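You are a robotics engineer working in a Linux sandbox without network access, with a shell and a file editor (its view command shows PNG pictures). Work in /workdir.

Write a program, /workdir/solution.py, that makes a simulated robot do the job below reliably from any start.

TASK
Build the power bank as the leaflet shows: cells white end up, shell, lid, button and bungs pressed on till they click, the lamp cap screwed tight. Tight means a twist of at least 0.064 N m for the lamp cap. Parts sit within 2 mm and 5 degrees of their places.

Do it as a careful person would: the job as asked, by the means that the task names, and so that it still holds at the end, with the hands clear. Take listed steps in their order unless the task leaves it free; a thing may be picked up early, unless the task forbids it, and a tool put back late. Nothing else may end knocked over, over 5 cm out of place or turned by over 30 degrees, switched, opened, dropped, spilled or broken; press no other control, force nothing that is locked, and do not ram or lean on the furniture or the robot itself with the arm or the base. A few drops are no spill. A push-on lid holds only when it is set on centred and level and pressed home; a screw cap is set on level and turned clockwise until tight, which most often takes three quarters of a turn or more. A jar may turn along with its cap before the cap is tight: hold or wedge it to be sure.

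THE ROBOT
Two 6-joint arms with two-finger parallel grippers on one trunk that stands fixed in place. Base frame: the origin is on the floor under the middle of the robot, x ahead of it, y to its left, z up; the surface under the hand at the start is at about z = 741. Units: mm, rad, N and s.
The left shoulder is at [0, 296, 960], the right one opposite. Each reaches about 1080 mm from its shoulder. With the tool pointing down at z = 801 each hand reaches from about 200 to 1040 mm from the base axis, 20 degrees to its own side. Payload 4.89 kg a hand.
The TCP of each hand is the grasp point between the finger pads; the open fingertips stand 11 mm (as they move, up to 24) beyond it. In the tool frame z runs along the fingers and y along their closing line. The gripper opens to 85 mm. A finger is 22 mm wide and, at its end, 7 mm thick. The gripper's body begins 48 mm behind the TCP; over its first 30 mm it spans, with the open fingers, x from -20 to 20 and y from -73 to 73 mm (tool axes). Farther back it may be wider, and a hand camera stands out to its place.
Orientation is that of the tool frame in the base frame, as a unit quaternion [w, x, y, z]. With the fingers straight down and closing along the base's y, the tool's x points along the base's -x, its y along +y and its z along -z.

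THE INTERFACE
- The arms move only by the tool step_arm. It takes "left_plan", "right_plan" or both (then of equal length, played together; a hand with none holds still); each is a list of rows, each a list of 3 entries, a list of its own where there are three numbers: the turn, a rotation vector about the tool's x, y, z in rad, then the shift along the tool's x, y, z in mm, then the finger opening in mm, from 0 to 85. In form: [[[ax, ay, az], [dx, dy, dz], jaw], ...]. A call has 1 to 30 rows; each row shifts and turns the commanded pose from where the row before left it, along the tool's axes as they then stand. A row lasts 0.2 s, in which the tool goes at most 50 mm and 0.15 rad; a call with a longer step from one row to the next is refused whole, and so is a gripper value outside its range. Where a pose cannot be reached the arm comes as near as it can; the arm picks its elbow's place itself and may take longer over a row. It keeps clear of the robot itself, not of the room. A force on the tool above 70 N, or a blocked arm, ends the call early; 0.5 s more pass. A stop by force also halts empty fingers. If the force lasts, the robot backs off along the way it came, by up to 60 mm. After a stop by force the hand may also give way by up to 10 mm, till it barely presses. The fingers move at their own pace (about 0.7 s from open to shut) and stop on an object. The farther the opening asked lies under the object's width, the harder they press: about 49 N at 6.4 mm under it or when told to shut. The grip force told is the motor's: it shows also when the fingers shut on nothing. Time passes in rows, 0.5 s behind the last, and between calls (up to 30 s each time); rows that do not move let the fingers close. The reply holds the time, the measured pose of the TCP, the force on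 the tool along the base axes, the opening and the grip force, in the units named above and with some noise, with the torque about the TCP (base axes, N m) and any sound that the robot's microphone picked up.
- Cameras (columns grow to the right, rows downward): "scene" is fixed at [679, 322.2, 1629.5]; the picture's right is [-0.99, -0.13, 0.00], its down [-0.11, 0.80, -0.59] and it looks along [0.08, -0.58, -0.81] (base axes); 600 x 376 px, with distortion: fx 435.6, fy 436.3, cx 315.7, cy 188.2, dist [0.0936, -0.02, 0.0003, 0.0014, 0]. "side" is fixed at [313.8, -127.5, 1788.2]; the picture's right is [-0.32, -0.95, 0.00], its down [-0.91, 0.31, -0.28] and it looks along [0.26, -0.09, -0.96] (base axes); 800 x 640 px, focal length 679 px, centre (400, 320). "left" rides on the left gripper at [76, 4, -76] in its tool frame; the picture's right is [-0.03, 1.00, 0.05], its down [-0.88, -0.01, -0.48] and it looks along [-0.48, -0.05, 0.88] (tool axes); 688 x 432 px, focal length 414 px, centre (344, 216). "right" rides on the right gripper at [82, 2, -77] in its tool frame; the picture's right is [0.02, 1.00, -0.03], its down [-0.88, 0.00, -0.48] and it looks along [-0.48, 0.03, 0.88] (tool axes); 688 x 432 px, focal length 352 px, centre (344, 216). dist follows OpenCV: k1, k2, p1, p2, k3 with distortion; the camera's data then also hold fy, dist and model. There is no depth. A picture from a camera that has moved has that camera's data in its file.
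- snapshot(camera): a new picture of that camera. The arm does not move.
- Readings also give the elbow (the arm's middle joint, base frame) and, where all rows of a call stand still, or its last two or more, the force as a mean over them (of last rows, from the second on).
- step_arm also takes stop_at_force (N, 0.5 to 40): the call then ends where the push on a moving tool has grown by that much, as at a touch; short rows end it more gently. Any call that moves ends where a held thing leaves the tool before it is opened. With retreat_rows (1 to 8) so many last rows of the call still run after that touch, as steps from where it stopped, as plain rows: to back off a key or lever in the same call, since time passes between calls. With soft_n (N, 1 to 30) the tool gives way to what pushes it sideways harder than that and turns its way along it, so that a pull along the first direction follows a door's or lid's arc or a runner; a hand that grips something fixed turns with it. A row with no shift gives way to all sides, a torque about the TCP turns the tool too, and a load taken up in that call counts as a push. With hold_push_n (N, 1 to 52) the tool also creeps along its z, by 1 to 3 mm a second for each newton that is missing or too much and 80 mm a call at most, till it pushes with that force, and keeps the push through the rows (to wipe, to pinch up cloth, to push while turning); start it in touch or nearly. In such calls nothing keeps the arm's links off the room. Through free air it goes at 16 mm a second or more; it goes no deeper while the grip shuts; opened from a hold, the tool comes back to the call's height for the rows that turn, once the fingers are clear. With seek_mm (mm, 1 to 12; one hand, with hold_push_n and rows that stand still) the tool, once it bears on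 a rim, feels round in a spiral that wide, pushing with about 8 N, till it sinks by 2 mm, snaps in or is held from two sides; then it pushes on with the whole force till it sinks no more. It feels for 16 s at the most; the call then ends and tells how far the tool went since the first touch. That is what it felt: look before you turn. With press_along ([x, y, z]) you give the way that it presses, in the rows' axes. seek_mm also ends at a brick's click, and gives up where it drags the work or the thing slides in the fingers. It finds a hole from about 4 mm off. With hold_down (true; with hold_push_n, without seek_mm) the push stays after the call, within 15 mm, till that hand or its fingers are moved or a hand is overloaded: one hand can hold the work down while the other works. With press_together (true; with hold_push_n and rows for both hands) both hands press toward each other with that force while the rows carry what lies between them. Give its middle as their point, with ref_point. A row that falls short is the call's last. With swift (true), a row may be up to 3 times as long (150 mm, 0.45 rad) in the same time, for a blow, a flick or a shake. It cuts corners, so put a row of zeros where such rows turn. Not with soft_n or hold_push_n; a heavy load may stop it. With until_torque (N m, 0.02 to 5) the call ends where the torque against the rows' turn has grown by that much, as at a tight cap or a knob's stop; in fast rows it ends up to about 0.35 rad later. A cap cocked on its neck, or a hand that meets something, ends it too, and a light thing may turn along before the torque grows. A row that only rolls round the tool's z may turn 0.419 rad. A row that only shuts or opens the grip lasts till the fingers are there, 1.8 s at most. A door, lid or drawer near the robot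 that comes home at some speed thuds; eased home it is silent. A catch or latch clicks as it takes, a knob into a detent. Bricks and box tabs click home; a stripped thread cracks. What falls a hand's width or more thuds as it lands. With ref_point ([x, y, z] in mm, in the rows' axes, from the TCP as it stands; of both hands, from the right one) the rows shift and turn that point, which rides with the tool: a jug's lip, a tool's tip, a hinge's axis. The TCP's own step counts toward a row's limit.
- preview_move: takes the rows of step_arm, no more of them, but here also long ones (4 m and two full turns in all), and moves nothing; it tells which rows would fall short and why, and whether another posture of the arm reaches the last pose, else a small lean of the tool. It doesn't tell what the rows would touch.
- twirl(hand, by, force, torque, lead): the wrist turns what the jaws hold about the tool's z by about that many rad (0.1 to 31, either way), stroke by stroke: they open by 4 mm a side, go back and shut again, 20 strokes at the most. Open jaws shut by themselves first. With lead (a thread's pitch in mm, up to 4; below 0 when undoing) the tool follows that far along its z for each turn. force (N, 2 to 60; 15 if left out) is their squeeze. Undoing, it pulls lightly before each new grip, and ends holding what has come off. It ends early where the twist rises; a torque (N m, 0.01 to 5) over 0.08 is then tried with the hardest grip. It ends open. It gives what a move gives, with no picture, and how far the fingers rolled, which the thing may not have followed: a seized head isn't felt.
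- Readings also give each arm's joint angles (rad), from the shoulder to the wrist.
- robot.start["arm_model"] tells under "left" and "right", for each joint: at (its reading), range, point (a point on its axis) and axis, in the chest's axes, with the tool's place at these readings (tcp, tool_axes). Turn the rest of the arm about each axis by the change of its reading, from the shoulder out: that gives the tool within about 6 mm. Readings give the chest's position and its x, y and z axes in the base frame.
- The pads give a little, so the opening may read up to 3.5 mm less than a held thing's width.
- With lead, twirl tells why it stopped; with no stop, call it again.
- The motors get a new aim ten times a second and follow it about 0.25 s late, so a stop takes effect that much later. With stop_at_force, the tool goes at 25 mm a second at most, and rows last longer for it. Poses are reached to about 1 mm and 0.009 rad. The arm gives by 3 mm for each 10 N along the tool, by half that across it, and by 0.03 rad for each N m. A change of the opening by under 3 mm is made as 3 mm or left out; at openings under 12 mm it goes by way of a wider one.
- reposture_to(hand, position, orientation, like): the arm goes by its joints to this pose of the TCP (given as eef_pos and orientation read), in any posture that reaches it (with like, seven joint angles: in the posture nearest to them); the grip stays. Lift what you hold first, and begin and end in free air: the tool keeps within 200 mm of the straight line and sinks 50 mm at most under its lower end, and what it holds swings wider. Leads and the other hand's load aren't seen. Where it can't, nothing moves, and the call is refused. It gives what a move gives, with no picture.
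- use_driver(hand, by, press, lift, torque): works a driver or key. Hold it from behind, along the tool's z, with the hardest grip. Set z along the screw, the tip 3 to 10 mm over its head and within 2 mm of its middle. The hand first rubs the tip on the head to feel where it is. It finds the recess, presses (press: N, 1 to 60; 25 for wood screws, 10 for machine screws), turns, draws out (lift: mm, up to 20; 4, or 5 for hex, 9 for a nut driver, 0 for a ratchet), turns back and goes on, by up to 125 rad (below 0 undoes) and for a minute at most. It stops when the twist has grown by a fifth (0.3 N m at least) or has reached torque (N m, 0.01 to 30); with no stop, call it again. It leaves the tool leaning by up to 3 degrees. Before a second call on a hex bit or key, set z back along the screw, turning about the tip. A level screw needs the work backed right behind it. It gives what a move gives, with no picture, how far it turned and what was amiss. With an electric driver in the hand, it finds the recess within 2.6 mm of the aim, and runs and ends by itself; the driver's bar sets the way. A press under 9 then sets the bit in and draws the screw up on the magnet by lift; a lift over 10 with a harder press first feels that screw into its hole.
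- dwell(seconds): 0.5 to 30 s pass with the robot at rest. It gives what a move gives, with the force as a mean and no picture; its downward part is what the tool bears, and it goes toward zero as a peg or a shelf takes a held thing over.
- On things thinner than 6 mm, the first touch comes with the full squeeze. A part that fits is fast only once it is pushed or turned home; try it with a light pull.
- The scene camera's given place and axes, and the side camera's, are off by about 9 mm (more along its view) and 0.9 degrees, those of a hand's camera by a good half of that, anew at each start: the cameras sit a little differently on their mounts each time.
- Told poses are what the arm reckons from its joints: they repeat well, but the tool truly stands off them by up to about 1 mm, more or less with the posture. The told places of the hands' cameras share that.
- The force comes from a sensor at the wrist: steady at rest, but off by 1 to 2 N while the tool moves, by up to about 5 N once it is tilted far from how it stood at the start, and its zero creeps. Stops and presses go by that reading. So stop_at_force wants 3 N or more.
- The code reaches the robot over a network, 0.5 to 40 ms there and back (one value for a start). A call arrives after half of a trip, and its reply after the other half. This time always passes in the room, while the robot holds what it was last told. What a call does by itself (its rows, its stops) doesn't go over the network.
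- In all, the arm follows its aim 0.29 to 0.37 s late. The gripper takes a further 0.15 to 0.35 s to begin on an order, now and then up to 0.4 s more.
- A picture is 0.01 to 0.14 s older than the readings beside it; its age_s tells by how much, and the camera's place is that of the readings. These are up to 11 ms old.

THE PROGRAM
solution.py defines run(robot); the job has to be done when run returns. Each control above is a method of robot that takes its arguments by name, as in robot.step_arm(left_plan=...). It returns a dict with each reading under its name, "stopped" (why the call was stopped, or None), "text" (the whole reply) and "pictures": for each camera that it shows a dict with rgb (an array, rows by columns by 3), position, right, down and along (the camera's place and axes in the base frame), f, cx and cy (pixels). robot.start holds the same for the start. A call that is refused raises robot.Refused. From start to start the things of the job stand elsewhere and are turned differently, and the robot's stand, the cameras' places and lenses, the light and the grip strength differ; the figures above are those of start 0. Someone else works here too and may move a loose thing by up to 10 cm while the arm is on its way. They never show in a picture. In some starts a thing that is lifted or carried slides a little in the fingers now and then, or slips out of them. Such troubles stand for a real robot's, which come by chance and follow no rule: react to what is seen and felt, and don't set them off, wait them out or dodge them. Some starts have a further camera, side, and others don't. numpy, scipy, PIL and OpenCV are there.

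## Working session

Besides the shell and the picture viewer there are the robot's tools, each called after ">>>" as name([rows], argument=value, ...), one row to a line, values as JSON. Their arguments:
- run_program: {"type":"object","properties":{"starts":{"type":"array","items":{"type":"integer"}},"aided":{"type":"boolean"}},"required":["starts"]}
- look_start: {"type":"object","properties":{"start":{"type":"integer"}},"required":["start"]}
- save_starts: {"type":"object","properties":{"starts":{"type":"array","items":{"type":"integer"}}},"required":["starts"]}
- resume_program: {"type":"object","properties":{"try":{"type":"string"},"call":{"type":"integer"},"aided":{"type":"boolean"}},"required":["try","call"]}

Start 0 reads:
time_s: 0.0
left_eef_pos: [559.8, 27.6, 1023.2]
left_orientation: [0.0, 0.0, 1.0, 0.0]
left_force: [0.0, 0.0, 0.0]
left_moment: [0.0, 0.0, 0.0]
left_opening: 85.2
left_grasp_force: 0.1
left_joint angles: [0.452, 0.339, 0.0, 1.48, 1.819, 1.571, 0.452]
left_elbow: [184.1, 352.1, 1361.0]
right_eef_pos: [575.9, -530.4, 1091.2]
right_orientation: [0.0, 0.0, 1.0, 0.0]
right_force: [0.0, 0.0, 0.0]
right_moment: [0.0, 0.0, 0.0]
right_opening: 85.2
right_grasp_force: 0.0
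right_joint angles: [-0.468, 0.051, 0.0, 1.651, 1.702, 1.571, -0.468]
right_elbow: [83.0, -423.9, 1384.0]
chest position: [-0.0, -0.1, 959.9]
chest axes: [[1.0, -0.0002, 0.0], [0.0002, 1.0, 0.0], [0.0, 0.0, 1.0]]
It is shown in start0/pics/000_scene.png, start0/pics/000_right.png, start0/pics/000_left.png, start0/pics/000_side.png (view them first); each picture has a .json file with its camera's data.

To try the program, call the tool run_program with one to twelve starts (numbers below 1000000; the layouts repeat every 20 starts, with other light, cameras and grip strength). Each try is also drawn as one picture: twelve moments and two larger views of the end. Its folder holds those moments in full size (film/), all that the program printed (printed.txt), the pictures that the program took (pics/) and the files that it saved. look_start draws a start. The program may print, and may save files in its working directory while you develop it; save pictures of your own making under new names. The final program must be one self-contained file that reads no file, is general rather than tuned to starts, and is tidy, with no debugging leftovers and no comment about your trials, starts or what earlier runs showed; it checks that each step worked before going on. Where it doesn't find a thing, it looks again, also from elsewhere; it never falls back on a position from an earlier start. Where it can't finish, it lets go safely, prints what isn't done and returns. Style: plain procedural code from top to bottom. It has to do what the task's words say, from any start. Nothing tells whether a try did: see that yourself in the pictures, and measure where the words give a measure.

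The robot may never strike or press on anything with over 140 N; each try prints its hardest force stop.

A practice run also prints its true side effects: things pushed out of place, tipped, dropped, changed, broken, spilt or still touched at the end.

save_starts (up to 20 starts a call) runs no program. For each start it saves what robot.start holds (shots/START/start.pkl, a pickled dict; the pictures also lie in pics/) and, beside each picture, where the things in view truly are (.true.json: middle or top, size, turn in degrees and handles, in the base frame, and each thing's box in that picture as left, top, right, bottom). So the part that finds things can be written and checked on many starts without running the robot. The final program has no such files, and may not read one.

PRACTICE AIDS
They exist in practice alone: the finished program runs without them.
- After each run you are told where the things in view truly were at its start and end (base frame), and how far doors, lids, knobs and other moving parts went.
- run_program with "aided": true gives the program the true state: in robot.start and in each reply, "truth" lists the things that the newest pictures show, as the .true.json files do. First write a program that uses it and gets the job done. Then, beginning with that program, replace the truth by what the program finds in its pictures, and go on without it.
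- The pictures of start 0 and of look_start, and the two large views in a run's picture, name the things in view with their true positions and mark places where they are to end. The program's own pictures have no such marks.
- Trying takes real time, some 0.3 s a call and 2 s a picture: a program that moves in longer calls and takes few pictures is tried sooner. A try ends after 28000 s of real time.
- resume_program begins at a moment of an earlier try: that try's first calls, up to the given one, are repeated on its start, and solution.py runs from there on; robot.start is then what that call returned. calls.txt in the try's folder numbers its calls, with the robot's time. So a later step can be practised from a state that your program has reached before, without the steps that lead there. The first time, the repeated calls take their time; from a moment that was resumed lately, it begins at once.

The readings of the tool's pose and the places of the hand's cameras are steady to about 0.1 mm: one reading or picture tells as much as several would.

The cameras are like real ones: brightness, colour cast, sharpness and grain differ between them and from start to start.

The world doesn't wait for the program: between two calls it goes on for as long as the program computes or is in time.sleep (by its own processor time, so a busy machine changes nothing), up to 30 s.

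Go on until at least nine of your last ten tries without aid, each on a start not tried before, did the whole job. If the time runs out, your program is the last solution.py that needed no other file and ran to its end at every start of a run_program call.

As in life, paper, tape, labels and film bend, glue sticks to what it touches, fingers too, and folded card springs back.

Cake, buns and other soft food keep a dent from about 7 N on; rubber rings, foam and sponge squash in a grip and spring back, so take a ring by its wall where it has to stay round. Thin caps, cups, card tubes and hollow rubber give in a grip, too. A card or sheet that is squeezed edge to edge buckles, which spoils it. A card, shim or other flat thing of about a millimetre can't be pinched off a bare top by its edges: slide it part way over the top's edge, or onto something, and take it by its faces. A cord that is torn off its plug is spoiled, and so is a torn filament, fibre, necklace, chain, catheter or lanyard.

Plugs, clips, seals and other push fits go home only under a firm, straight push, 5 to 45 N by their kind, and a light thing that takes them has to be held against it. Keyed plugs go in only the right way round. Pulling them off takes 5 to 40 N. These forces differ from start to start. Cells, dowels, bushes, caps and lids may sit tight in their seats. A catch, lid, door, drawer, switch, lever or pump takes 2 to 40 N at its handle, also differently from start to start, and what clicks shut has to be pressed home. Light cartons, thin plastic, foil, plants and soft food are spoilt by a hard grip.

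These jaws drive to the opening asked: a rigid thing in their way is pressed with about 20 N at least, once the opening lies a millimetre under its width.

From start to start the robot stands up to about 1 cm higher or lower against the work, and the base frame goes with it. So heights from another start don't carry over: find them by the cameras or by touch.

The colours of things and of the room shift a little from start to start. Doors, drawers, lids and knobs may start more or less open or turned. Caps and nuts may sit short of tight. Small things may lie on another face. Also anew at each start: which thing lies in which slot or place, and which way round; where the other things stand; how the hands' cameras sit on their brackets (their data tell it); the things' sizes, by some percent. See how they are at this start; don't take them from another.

```bash
cd /workdir; ls -laR . | head -50; for f in start0/pics/*.json; do echo $f; cat $f; echo; done; nproc; free -g; python3 -c "import cv2, numpy, scipy; print(cv2.__version__, numpy.__version__, scipy.__version__)"; pip list 2>/dev/null
```

```text
.:
total 16
drwxr-xr-x  4 agent agent 4096 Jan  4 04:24 .
drwxr-xr-x 22 root  root  4096 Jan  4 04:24 ..
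drwxr-xr-x  2 agent agent 4096 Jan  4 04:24 pics
drwxr-xr-x  3 agent agent 4096 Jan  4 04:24 start0

./pics:
total 8
drwxr-xr-x 2 agent agent 4096 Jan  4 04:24 .
drwxr-xr-x 4 agent agent 4096 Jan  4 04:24 ..

./start0:
total 12
drwxr-xr-x 3 agent agent 4096 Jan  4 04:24 .
drwxr-xr-x 4 agent agent 4096 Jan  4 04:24 ..
drwxr-xr-x 2 agent agent 4096 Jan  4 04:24 pics

./start0/pics:
total 1784
drwxr-xr-x 2 agent agent   4096 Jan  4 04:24 .
drwxr-xr-x 3 agent agent   4096 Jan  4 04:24 ..
-rw-r--r-- 1 agent agent    197 Jan  1  1970 000_left.json
-rw-r--r-- 1 agent agent 364630 Jan  1  1970 000_left.png
-rw-r--r-- 1 agent agent    197 Jan  1  1970 000_right.json
-rw-r--r-- 1 agent agent 357622 Jan  1  1970 000_right.png
-rw-r--r-- 1 agent agent    272 Jan  1  1970 000_scene.json
-rw-r--r-- 1 agent agent 288403 Jan  1  1970 000_scene.png
-rw-r--r-- 1 agent agent    196 Jan  1  1970 000_side.json
-rw-r--r-- 1 agent agent 781090 Jan  1  1970 000_side.png
start0/pics/000_left.json
{"position": [483.0, 30.5, 1098.9], "right": [0.0326, 0.9985, -0.0449], "down": [0.8789, -0.0073, 0.4768], "along": [0.4758, -0.0551, -0.8779], "f": 413.9, "cx": 344.0, "cy": 216.0, "age_s": 0.027}
start0/pics/000_right.json
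{"position": [494.4, -528.3, 1168.0], "right": [-0.0166, 0.9995, 0.0283], "down": [0.8788, 0.0011, 0.4772], "along": [0.4769, 0.0329, -0.8784], "f": 351.7, "cx": 344.0, "cy": 216.0, "age_s": 0.036}
start0/pics/000_scene.json
{"position": [679.0, 322.2, 1629.5], "right": [-0.9909, -0.1349, 0.0], "down": [-0.1092, 0.8022, -0.587], "along": [0.0792, -0.5816, -0.8096], "f": 435.6, "cx": 315.7, "cy": 188.2, "fy": 436.3, "dist": [0.0936, -0.02, 0.0003, 0.0014, 0], "model": "radial", "age_s": 0.055}
start0/pics/000_side.json
{"position": [313.8, -127.5, 1788.2], "right": [-0.3243, -0.946, 0.0], "down": [-0.9095, 0.3118, -0.275], "along": [0.2601, -0.0892, -0.9615], "f": 679.0, "cx": 400.0, "cy": 320.0, "age_s": 0.047}
2
               total        used        free      shared  buff/cache   available
Mem:               3           0           3           0           0           3
Swap:              0           0           0
4.12.0 2.3.5 1.16.1
```

View /workdir/start0/pics/000_scene.png

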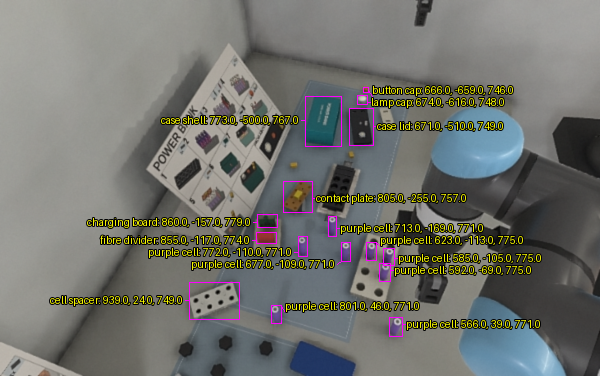

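View /workdir/start0/pics/000_right.png

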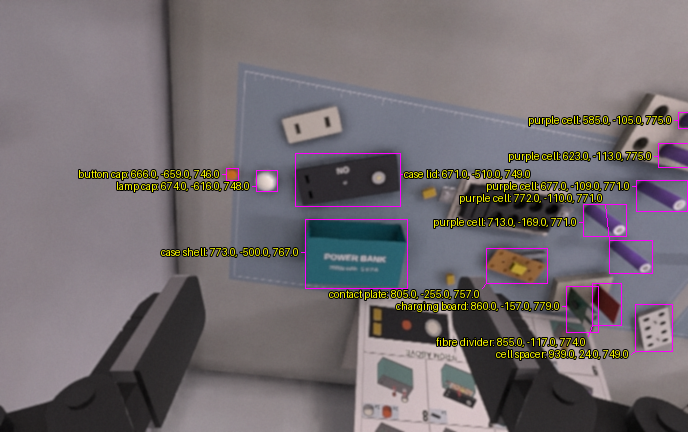

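View /workdir/start0/pics/000_left.png

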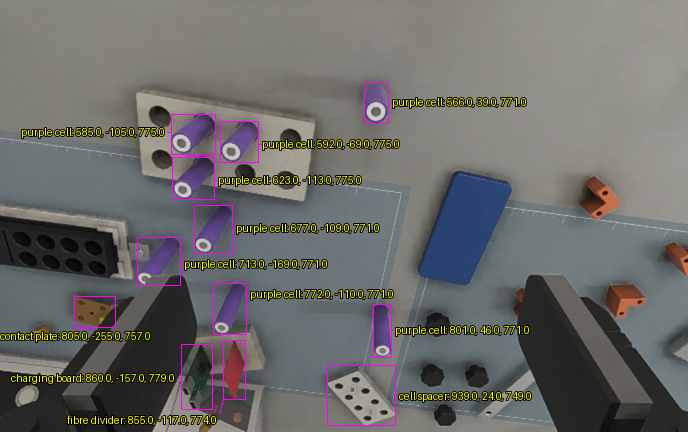

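View /workdir/start0/pics/000_side.png

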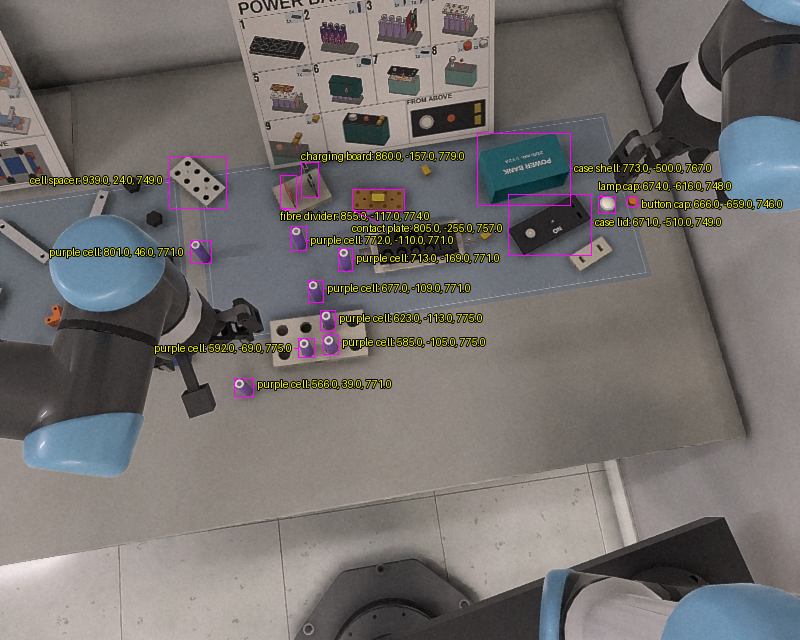

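>>> save_starts(starts=[0,1,2,3,4,5,6,7,8,9,10,11,12,13,14,15,16,17,18,19])

```text
shots/0: start.pkl, pics/000_scene.true.json, pics/000_right.true.json, pics/000_left.true.json, pics/000_side.true.json
shots/1: start.pkl, pics/000_scene.true.json, pics/000_right.true.json, pics/000_left.true.json, pics/000_side.true.json
shots/2: start.pkl, pics/000_scene.true.json, pics/000_right.true.json, pics/000_left.true.json, pics/000_side.true.json
shots/3: start.pkl, pics/000_scene.true.json, pics/000_right.true.json, pics/000_left.true.json, pics/000_side.true.json
shots/4: start.pkl, pics/000_scene.true.json, pics/000_right.true.json, pics/000_left.true.json, pics/000_side.true.json
shots/5: start.pkl, pics/000_scene.true.json, pics/000_right.true.json, pics/000_left.true.json, pics/000_side.true.json
shots/6: start.pkl, pics/000_scene.true.json, pics/000_right.true.json, pics/000_left.true.json, pics/000_side.true.json
shots/7: start.pkl, pics/000_scene.true.json, pics/000_right.true.json, pics/000_left.true.json, pics/000_side.true.json
shots/8: start.pkl, pics/000_scene.true.json, pics/000_right.true.json, pics/000_left.true.json, pics/000_side.true.json
shots/9: start.pkl, pics/000_scene.true.json, pics/000_right.true.json, pics/000_left.true.json, pics/000_side.true.json
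shots/10: start.pkl, pics/000_scene.true.json, pics/000_right.true.json, pics/000_left.true.json, pics/000_side.true.json
shots/11: start.pkl, pics/000_scene.true.json, pics/000_right.true.json, pics/000_left.true.json, pics/000_side.true.json
shots/12: start.pkl, pics/000_scene.true.json, pics/000_right.true.json, pics/000_left.true.json, pics/000_side.true.json
shots/13: start.pkl, pics/000_scene.true.json, pics/000_right.true.json, pics/000_left.true.json, pics/000_side.true.json
shots/14: start.pkl, pics/000_scene.true.json, pics/000_right.true.json, pics/000_left.true.json, pics/000_side.true.json
shots/15: start.pkl, pics/000_scene.true.json, pics/000_right.true.json, pics/000_left.true.json, pics/000_side.true.json
shots/16: start.pkl, pics/000_scene.true.json, pics/000_right.true.json, pics/000_left.true.json, pics/000_side.true.json
shots/17: start.pkl, pics/000_scene.true.json, pics/000_right.true.json, pics/000_left.true.json, pics/000_side.true.json
shots/18: start.pkl, pics/000_scene.true.json, pics/000_right.true.json, pics/000_left.true.json, pics/000_side.true.json
shots/19: start.pkl, pics/000_scene.true.json, pics/000_right.true.json, pics/000_left.true.json, pics/000_side.true.json
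```

>>> look_start(start=1)

```text
time_s: 0.0
left_eef_pos: [557.6, 57.8, 1050.0]
left_orientation: [0.0, 0.0, 1.0, 0.0]
left_force: [0.0, 0.0, 0.0]
left_moment: [0.0, 0.0, 0.0]
left_opening: 85.1
left_grasp_force: 0.1
left_joint angles: [0.41, 0.278, 0.0, 1.491, 1.766, 1.571, 0.41]
left_elbow: [164.1, 367.0, 1369.1]
right_eef_pos: [592.9, -487.2, 1008.2]
right_orientation: [-0.001, 0.0, 1.0, 0.0]
right_force: [0.0, 0.0, 0.0]
right_moment: [0.0, 0.0, 0.0]
right_opening: 85.1
right_grasp_force: 0.0
right_joint angles: [-0.377, 0.12, 0.0, 1.792, 1.911, 1.571, -0.377]
right_elbow: [109.9, -432.0, 1382.0]
chest position: [0.0, 0.0, 960.0]
chest axes: [[1.0, 0.0, 0.0], [0.0, 1.0, 0.0], [0.0, 0.0, 1.0]]
pictures: runs/002_start1/pics/000_scene.png, runs/002_start1/pics/000_right.png, runs/002_start1/pics/000_left.png, runs/002_start1/pics/000_side.png
```

```bash
cd /workdir; ls shots/0 shots/0/pics; cat shots/0/pics/000_side.true.json; echo; python3 -c "
import pickle
d=pickle.load(open('shots/0/start.pkl','rb'))
for k,v in d.items():
    if k=='pictures':
        for c,p in v.items(): print(c,{a:(b if a!='rgb' else b.shape) for a,b in p.items()})
    else: print(k,repr(v))
"
```

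```text
shots/0:
pics
start.pkl

shots/0/pics:
000_left.json
000_left.png
000_left.true.json
000_right.json
000_right.png
000_right.true.json
000_scene.json
000_scene.png
000_scene.true.json
000_side.json
000_side.png
000_side.true.json
{"time_s": 0.0, "things": [{"name": "purple cell", "centre": [566.0, 39.0, 771.0], "size": [17.0, 17.0, 60.0], "yaw": -180.0, "tilt": 0, "foot_top_z": [741.0, 802.0], "box": [234, 378, 253, 396]}, {"name": "purple cell", "centre": [801.0, 46.0, 771.0], "size": [17.0, 17.0, 60.0], "yaw": -39.0, "tilt": 0, "foot_top_z": [741.0, 802.0], "box": [190, 240, 211, 263]}, {"name": "purple cell", "centre": [592.0, -69.0, 775.0], "size": [17.0, 17.0, 60.0], "yaw": 75.0, "tilt": 0, "foot_top_z": [745.0, 805.0], "box": [298, 338, 314, 357]}, {"name": "purple cell", "centre": [772.0, -110.0, 771.0], "size": [17.0, 17.0, 60.0], "yaw": 72.0, "tilt": 0, "foot_top_z": [741.0, 802.0], "box": [291, 226, 306, 250]}, {"name": "purple cell", "centre": [585.0, -105.0, 775.0], "size": [17.0, 17.0, 60.0], "yaw": 30.0, "tilt": 0, "foot_top_z": [745.0, 805.0], "box": [323, 335, 338, 354]}, {"name": "purple cell", "centre": [623.0, -113.0, 775.0], "size": [17.0, 17.0, 60.0], "yaw": -60.0, "tilt": 0, "foot_top_z": [745.0, 805.0], "box": [320, 310, 335, 330]}, {"name": "purple cell", "centre": [677.0, -109.0, 771.0], "size": [17.0, 17.0, 60.0], "yaw": 151.0, "tilt": 0, "foot_top_z": [741.0, 802.0], "box": [308, 280, 323, 302]}, {"name": "purple cell", "centre": [713.0, -169.0, 771.0], "size": [17.0, 17.0, 60.0], "yaw": 116.0, "tilt": 0, "foot_top_z": [741.0, 802.0], "box": [338, 248, 352, 271]}, {"name": "fibre divider", "centre": [855.0, -117.0, 774.0], "size": [1.0, 39.0, 57.0], "yaw": -82.0, "tilt": 2, "foot_top_z": [745.0, 802.0], "box": [280, 175, 296, 208]}, {"name":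 "charging board", "centre": [860.0, -157.0, 779.0], "size": [7.0, 39.0, 68.0], "yaw": -82.0, "tilt": 2, "foot_top_z": [745.0, 813.0], "box": [301, 162, 318, 197]}, {"name": "cell spacer", "centre": [939.0, 24.0, 749.0], "size": [93.0, 45.0, 15.0], "yaw": -150.0, "tilt": 0, "foot_top_z": [741.0, 756.0], "box": [169, 156, 226, 208]}, {"name": "contact plate", "centre": [805.0, -255.0, 757.0], "size": [85.0, 37.0, 9.0], "yaw": -111.0, "tilt": 0, "foot_top_z": [752.0, 761.0], "box": [352, 189, 404, 210]}, {"name": "case shell", "centre": [773.0, -500.0, 767.0], "size": [130.0, 51.0, 74.0], "yaw": -93.0, "tilt": 90, "foot_top_z": [741.0, 792.0], "box": [477, 133, 570, 205]}, {"name": "case lid", "centre": [671.0, -510.0, 749.0], "size": [130.0, 51.0, 16.0], "yaw": -80.0, "tilt": 0, "foot_top_z": [741.0, 757.0], "box": [508, 194, 591, 255]}, {"name": "lamp cap", "centre": [674.0, -616.0, 748.0], "size": [26.0, 26.0, 14.0], "yaw": -78.0, "tilt": 0, "foot_top_z": [741.0, 755.0], "box": [598, 196, 615, 213]}, {"name": "button cap", "centre": [666.0, -659.0, 746.0], "size": [14.0, 14.0, 9.0], "yaw": -118.0, "tilt": 0, "foot_top_z": [741.0, 751.0], "box": [627, 197, 637, 206]}]}
stopped None
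text 'time_s: 0.0\nleft_eef_pos: [559.8, 27.6, 1023.2]\nleft_orientation: [0.0, 0.0, 1.0, 0.0]\nleft_force: [0.0, 0.0, 0.0]\nleft_moment: [0.0, 0.0, 0.0]\nleft_opening: 85.2\nleft_grasp_force: 0.1\nleft_joint angles: [0.452, 0.339, 0.0, 1.48, 1.819, 1.571, 0.452]\nleft_elbow: [184.1, 352.1, 1361.0]\nright_eef_pos: [575.9, -530.4, 1091.2]\nright_orientation: [0.0, 0.0, 1.0, 0.0]\nright_force: [0.0, 0.0, 0.0]\nright_moment: [0.0, 0.0, 0.0]\nright_opening: 85.2\nright_grasp_force: 0.0\nright_joint angles: [-0.468, 0.051, 0.0, 1.651, 1.702, 1.571, -0.468]\nright_elbow: [83.0, -423.9, 1384.0]\nchest position: [-0.0, -0.1, 959.9]\nchest axes: [[1.0, -0.0002, 0.0], [0.0002, 1.0, 0.0], [0.0, 0.0, 1.0]]'
time_s 0.0
left_eef_pos [559.8, 27.6, 1023.2]
left_orientation [0.0, 0.0, 1.0, 0.0]
left_force [0.0, 0.0, 0.0]
left_moment [0.0, 0.0, 0.0]
left_opening 85.2
left_grasp_force 0.1
left_joint angles [0.452, 0.339, 0.0, 1.48, 1.819, 1.571, 0.452]
left_elbow [184.1, 352.1, 1361.0]
right_eef_pos [575.9, -530.4, 1091.2]
right_orientation [0.0, 0.0, 1.0, 0.0]
right_force [0.0, 0.0, 0.0]
right_moment [0.0, 0.0, 0.0]
right_opening 85.2
right_grasp_force 0.0
right_joint angles [-0.468, 0.051, 0.0, 1.651, 1.702, 1.571, -0.468]
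right_elbow [83.0, -423.9, 1384.0]
chest position [-0.0, -0.1, 959.9]
chest axes [[1.0, -0.0002, 0.0], [0.0002, 1.0, 0.0], [0.0, 0.0, 1.0]]
scene {'position': array([ 679. ,  322.2, 1629.5]), 'right': array([-0.9909, -0.1349,  0.    ]), 'down': array([-0.1092,  0.8022, -0.587 ]), 'along': array([ 0.0792, -0.5816, -0.8096]), 'f': 435.6, 'cx': 315.7, 'cy': 188.2, 'fy': 436.3, 'dist': array([ 0.0936, -0.02  ,  0.0003,  0.0014,  0.    ]), 'model': 'radial', 'age_s': 0.055, 'rgb': (376, 600, 3)}
right {'position': array([ 494.4, -528.3, 1168. ]), 'right': array([-0.0166,  0.9995,  0.0283]), 'down': array([0.8788, 0.0011, 0.4772]), 'along': array([ 0.4769,  0.0329, -0.8784]), 'f': 351.7, 'cx': 344.0, 'cy': 216.0, 'age_s': 0.036, 'rgb': (432, 688, 3)}
left {'position': array([ 483. ,   30.5, 1098.9]), 'right': array([ 0.0326,  0.9985, -0.0449]), 'down': array([ 0.8789, -0.0073,  0.4768]), 'along': array([ 0.4758, -0.0551, -0.8779]), 'f': 413.9, 'cx': 344.0, 'cy': 216.0, 'age_s': 0.027, 'rgb': (432, 688, 3)}
side {'position': array([ 313.8, -127.5, 1788.2]), 'right': array([-0.3243, -0.946 ,  0.    ]), 'down': array([-0.9095,  0.3118, -0.275 ]), 'along': array([ 0.2601, -0.0892, -0.9615]), 'f': 679.0, 'cx': 400.0, 'cy': 320.0, 'age_s': 0.047, 'rgb': (640, 800, 3)}
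arm_model {'left': {'at': [0.45291, 0.3379, 0.0, 1.47986, 1.81811, 1.57062, 0.45239], 'range': [[-2.96706, 2.96706], [-1.65806, 1.95477], [0.0, 0.0], [0.03491, 2.86234], [-1.15192, 4.76475], [-2.96706, 2.96706], [-3.05433, 3.05433]], 'point': [[60.0, 420.0, 0.0], [-0.4, 295.9, 0.0], [-0.4, 295.9, 0.0], [183.6, 352.1, 401.0], [525.4, 185.7, 305.1], [469.8, 71.5, 305.1], [559.8, 27.7, 205.2]], 'axis': [[0.0, 0.0, -1.0], [0.4376, 0.8992, 0.0], [0.0, 0.0, 0.0], [0.4376, 0.8992, 0.0], [-0.4376, -0.8992, 0.0], [0.8992, -0.4376, 0.0002], [-0.0001, 0.0003, 1.0]], 'slides': [False, False, False, False, False, False, False], 'tcp': [559.8, 27.7, 63.1], 'tool_axes': [[-1.0, 0.0005, -0.0001], [0.0005, 1.0, -0.0003], [0.0001, -0.0003, -1.0]]}, 'right': {'at': [-0.46705, 0.05149, 0.0, 1.65038, 1.70152, 1.57132, -0.4681], 'range': [[-2.96706, 2.96706], [-1.65806, 1.95477], [0.0, 0.0], [0.03491, 2.86234], [-1.15192, 4.76475], [-2.96706, 2.96706], [-3.05433, 3.05433]], 'point': [[60.0, -420.0, 0.0], [122.1, -296.8, 0.0], [122.1, -296.8, 0.0], [82.7, -423.6, 424.4], [429.7, -598.6, 373.2], [486.9, -485.2, 373.2], [576.1, -530.3, 273.2]], 'axis': [[0.0, 0.0, 1.0], [0.4503, 0.8929, 0.0], [0.0, 0.0, 0.0], [0.4503, 0.8929, 0.0], [-0.4503, -0.8929, 0.0], [-0.8929, 0.4503, 0.0003], [-0.0005, -0.0003, -1.0]], 'slides': [False, False, False, False, False, False, False], 'tcp': [576.0, -530.3, 131.2], 'tool_axes': [[-1.0, -0.001, 0.0005], [-0.001, 1.0, -0.0003], [-0.0005, -0.0003, -1.0]]}}
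```

View /workdir/runs/002_start1/pics/000_side.png

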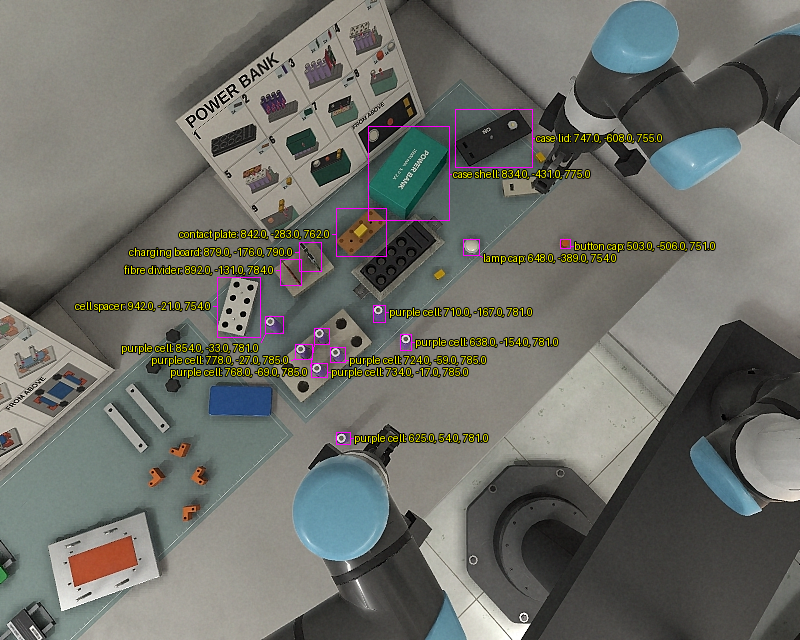

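View /workdir/runs/002_start1/pics/000_scene.png

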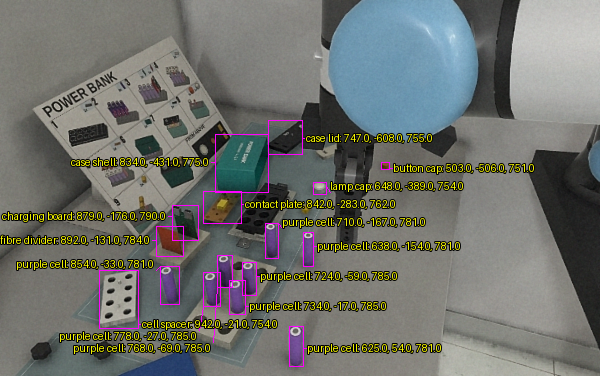

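```bash
cd /workdir; mkdir -p dev; cat > dev/sheet.py <<'E'
import cv2, numpy as np, pickle, json, sys
for cam,n in (('side',4),('scene',6)):
    ims=[]
    for s in range(20):
        d=pickle.load(open(f'shots/{s}/start.pkl','rb'))
        im=d['pictures'][cam]['rgb'][:,:,::-1].copy()
        cv2.putText(im,str(s),(10,30),0,1,(0,0,255),2)
        ims.append(im)
    print(cam,[i.shape for i in ims])
    for k in range(0,20,n):
        sub=ims[k:k+n]
        H=max(i.shape[0] for i in sub);W=max(i.shape[1] for i in sub)
        sub=[cv2.copyMakeBorder(i,0,H-i.shape[0],0,W-i.shape[1],0) for i in sub]
        while len(sub)<n: sub.append(sub[0]*0)
        cv2.imwrite(f'dev/{cam}_{k}.png',np.vstack([np.hstack(sub[j:j+2]) for j in range(0,n,2)]))
E
python3 dev/sheet.py
python3 - <<'E'
import json,glob,pickle
for s in range(20):
    th={}
    for f in glob.glob(f'shots/{s}/pics/*.true.json'):
        for t in json.load(open(f))['things']:
            th[(t['name'],tuple(t['centre']))]=t
    d=pickle.load(open(f'shots/{s}/start.pkl','rb'))
    print('START',s,d['left_eef_pos'],d['right_eef_pos'],d['pictures']['left']['f'],d['pictures']['right']['f'],d['pictures']['left']['rgb'].shape)
    cells=[]
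    for k in sorted(th):
        t=th[k]
        if 'cell' in t['name'] and 'spacer' not in t['name']:
            cells.append((t['name'][:3],[int(x) for x in t['centre']],t['tilt']))
            cs=t['size']
        else: print('  ',t['name'],[int(x) for x in t['centre']],[int(x) for x in t['size']],t['yaw'],t['tilt'],t['foot_top_z'],{a:b for a,b in t.items() if a not in('name','centre','size','yaw','tilt','foot_top_z','box')} or '')
    print('  ',cs,' '.join(f'{c[1]}{c[2] or ""}' for c in cells))
    if s==5: break
E
```

```text
side [(640, 800, 3), (640, 800, 3), (640, 800, 3), (640, 800, 3), (640, 800, 3), (640, 800, 3), (640, 800, 3), (640, 800, 3), (640, 800, 3), (640, 800, 3), (640, 800, 3), (640, 800, 3), (640, 800, 3), (640, 800, 3), (640, 800, 3), (640, 800, 3), (640, 800, 3), (640, 800, 3), (640, 800, 3), (640, 800, 3)]
scene [(376, 600, 3), (376, 600, 3), (376, 600, 3), (376, 600, 3), (376, 600, 3), (376, 600, 3), (376, 600, 3), (376, 600, 3), (376, 600, 3), (376, 600, 3), (376, 600, 3), (376, 600, 3), (376, 600, 3), (376, 600, 3), (376, 600, 3), (376, 600, 3), (376, 600, 3), (376, 600, 3), (376, 600, 3), (376, 600, 3)]
START 0 [559.8, 27.6, 1023.2] [575.9, -530.4, 1091.2] 413.9 351.7 (432, 688, 3)
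   button cap [666, -659, 746] [14, 14, 9] -118.0 0 [741.0, 751.0] 
   case lid [671, -510, 749] [130, 51, 16] -80.0 0 [741.0, 757.0] 
   case shell [773, -500, 767] [130, 51, 74] -93.0 90 [741.0, 792.0] 
   cell spacer [939, 24, 749] [93, 45, 15] -150.0 0 [741.0, 756.0] 
   charging board [860, -157, 779] [7, 39, 68] -82.0 2 [745.0, 813.0] 
   contact plate [805, -255, 757] [85, 37, 9] -111.0 0 [752.0, 761.0] 
   fibre divider [855, -117, 774] [1, 39, 57] -82.0 2 [745.0, 802.0] 
   lamp cap [674, -616, 748] [26, 26, 14] -78.0 0 [741.0, 755.0] 
   [17.0, 17.0, 60.0] [566, 39, 771] [585, -105, 775] [592, -69, 775] [623, -113, 775] [677, -109, 771] [713, -169, 771] [772, -110, 771] [801, 46, 771]
START 1 [557.6, 57.8, 1050.0] [592.9, -487.2, 1008.2] 416.9 395.9 (432, 688, 3)
   button cap [503, -506, 751] [16, 16, 11] -89.0 0 [746.0, 757.0] 
   case lid [747, -608, 755] [153, 60, 18] 67.0 0 [746.0, 764.0] 
   case shell [834, -431, 775] [153, 60, 87] -88.0 90 [746.0, 805.0] 
   cell spacer [942, -21, 754] [108, 53, 17] 114.0 0 [746.0, 763.0] 
   charging board [879, -176, 790] [9, 45, 79] -106.0 2 [750.0, 829.0] 
   contact plate [842, -283, 762] [100, 43, 11] -98.0 0 [756.0, 767.0] 
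   fibre divider [892, -131, 784] [2, 45, 67] -106.0 2 [750.0, 817.0] 
   lamp cap [648, -389, 754] [30, 30, 16] 43.0 0 [746.0, 762.0] 
   [20.0, 20.0, 70.0] [625, 54, 781] [638, -154, 781] [710, -167, 781] [724, -59, 785] [734, -17, 785] [768, -69, 785] [778, -27, 785] [854, -33, 781]
START 2 [544.3, 133.1, 1090.2] [695.2, -315.6, 1009.1] 427.8 417.3 (432, 688, 3)
   button cap [679, -471, 745] [15, 15, 10] 65.0 0 [740.0, 750.0] 
   case lid [530, -3, 748] [138, 54, 17] -12.0 0 [740.0, 756.0] 
   case shell [949, -378, 767] [138, 54, 78] -8.0 90 [740.0, 794.0] 
   cell spacer [576, -326, 748] [98, 48, 16] -63.0 0 [740.0, 756.0] 
   charging board [788, 51, 779] [8, 41, 71] -88.0 2 [744.0, 815.0] 
   contact plate [868, -96, 754] [90, 39, 10] -93.0 0 [749.0, 759.0] 
   fibre divider [787, 94, 774] [2, 41, 61] -88.0 2 [744.0, 804.0] 
   lamp cap [579, -109, 747] [27, 27, 15] -122.0 0 [740.0, 755.0] 
   [18.0, 18.0, 63.0] [574, 100, 772] [619, -92, 772] [648, 135, 776] [658, 97, 776] [675, -190, 772] [678, 183, 776] [687, 146, 776] [697, 108, 776]
START 3 [620.8, 151.4, 1016.1] [434.8, -353.5, 1078.2] 424.5 357.4 (432, 688, 3)
   button cap [864, -201, 742] [14, 14, 10] -84.0 0 [737.0, 746.0] 
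   case lid [609, -198, 745] [135, 53, 16] -70.0 0 [737.0, 753.0] 
   case shell [843, -465, 763] [135, 53, 77] 84.0 90 [737.0, 790.0] 
   cell spacer [912, -157, 755] [96, 47, 15] 103.0 0 [748.0, 763.0] 
   charging board [850, -9, 776] [8, 40, 70] -101.0 2 [741.0, 811.0] 
   contact plate [875, 169, 742] [88, 38, 10] 16.0 0 [737.0, 747.0] 
   fibre divider [858, 32, 770] [2, 40, 59] -101.0 2 [741.0, 800.0] 
   lamp cap [760, -399, 744] [27, 27, 15] 153.0 0 [737.0, 751.0] 
   [18.0, 18.0, 62.0] [615, 6, 768] [688, 109, 772] [702, 73, 772] [713, 159, 772] [715, 38, 772] [726, 123, 772] [739, 87, 772] [858, -101, 768]
START 4 [553.0, 89.7, 1069.3] [587.5, -353.9, 1005.7] 409.8 367.0 (432, 688, 3)
   button cap [578, -551, 737] [15, 15, 10] -121.0 0 [732.0, 742.0] 
   case lid [860, 145, 740] [144, 56, 17] 17.0 0 [732.0, 749.0] 
   case shell [800, -462, 773] [144, 56, 82] -97.0 0 [732.0, 814.0] 
   cell spacer [540, -275, 740] [102, 50, 16] -4.0 0 [732.0, 748.0] 
   charging board [710, -18, 773] [8, 43, 75] -90.0 2 [736.0, 811.0] 
   contact plate [820, -119, 747] [94, 41, 10] 80.0 0 [742.0, 752.0] 
   fibre divider [710, 27, 768] [2, 43, 63] -90.0 2 [736.0, 799.0] 
   lamp cap [632, -356, 740] [29, 29, 16] -64.0 0 [732.0, 747.0] 
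   [19.0, 19.0, 66.0] [543, -3, 769] [553, 37, 769] [584, -13, 769] [585, -202, 765] [702, 195, 765] [748, -178, 765] [748, 104, 765] [816, 47, 765]
START 5 [615.8, 375.2, 975.2] [610.3, -134.4, 986.2] 406.8 374.4 (432, 688, 3)
   button cap [1014, -312, 736] [14, 14, 9] -40.0 0 [731.0, 741.0] 
   case lid [836, -290, 739] [132, 51, 16] -84.0 0 [731.0, 747.0] 
   case shell [938, -204, 757] [132, 51, 75] 136.0 90 [731.0, 783.0] 
   cell spacer [887, 381, 739] [93, 46, 15] -166.0 0 [731.0, 746.0] 
   charging board [808, 158, 769] [7, 39, 68] -109.0 2 [735.0, 803.0] 
   contact plate [905, -2, 746] [86, 37, 10] -92.0 0 [741.0, 750.0] 
   fibre divider [821, 196, 764] [1, 39, 58] -109.0 2 [735.0, 793.0] 
   lamp cap [702, -201, 738] [26, 26, 14] -85.0 0 [731.0, 745.0] 
   [17.0, 17.0, 61.0] [557, 201, 762] [616, 25, 762] [638, 130, 765] [642, 167, 765] [681, 164, 765] [684, 201, 765] [688, 238, 765] [714, 306, 762]
```

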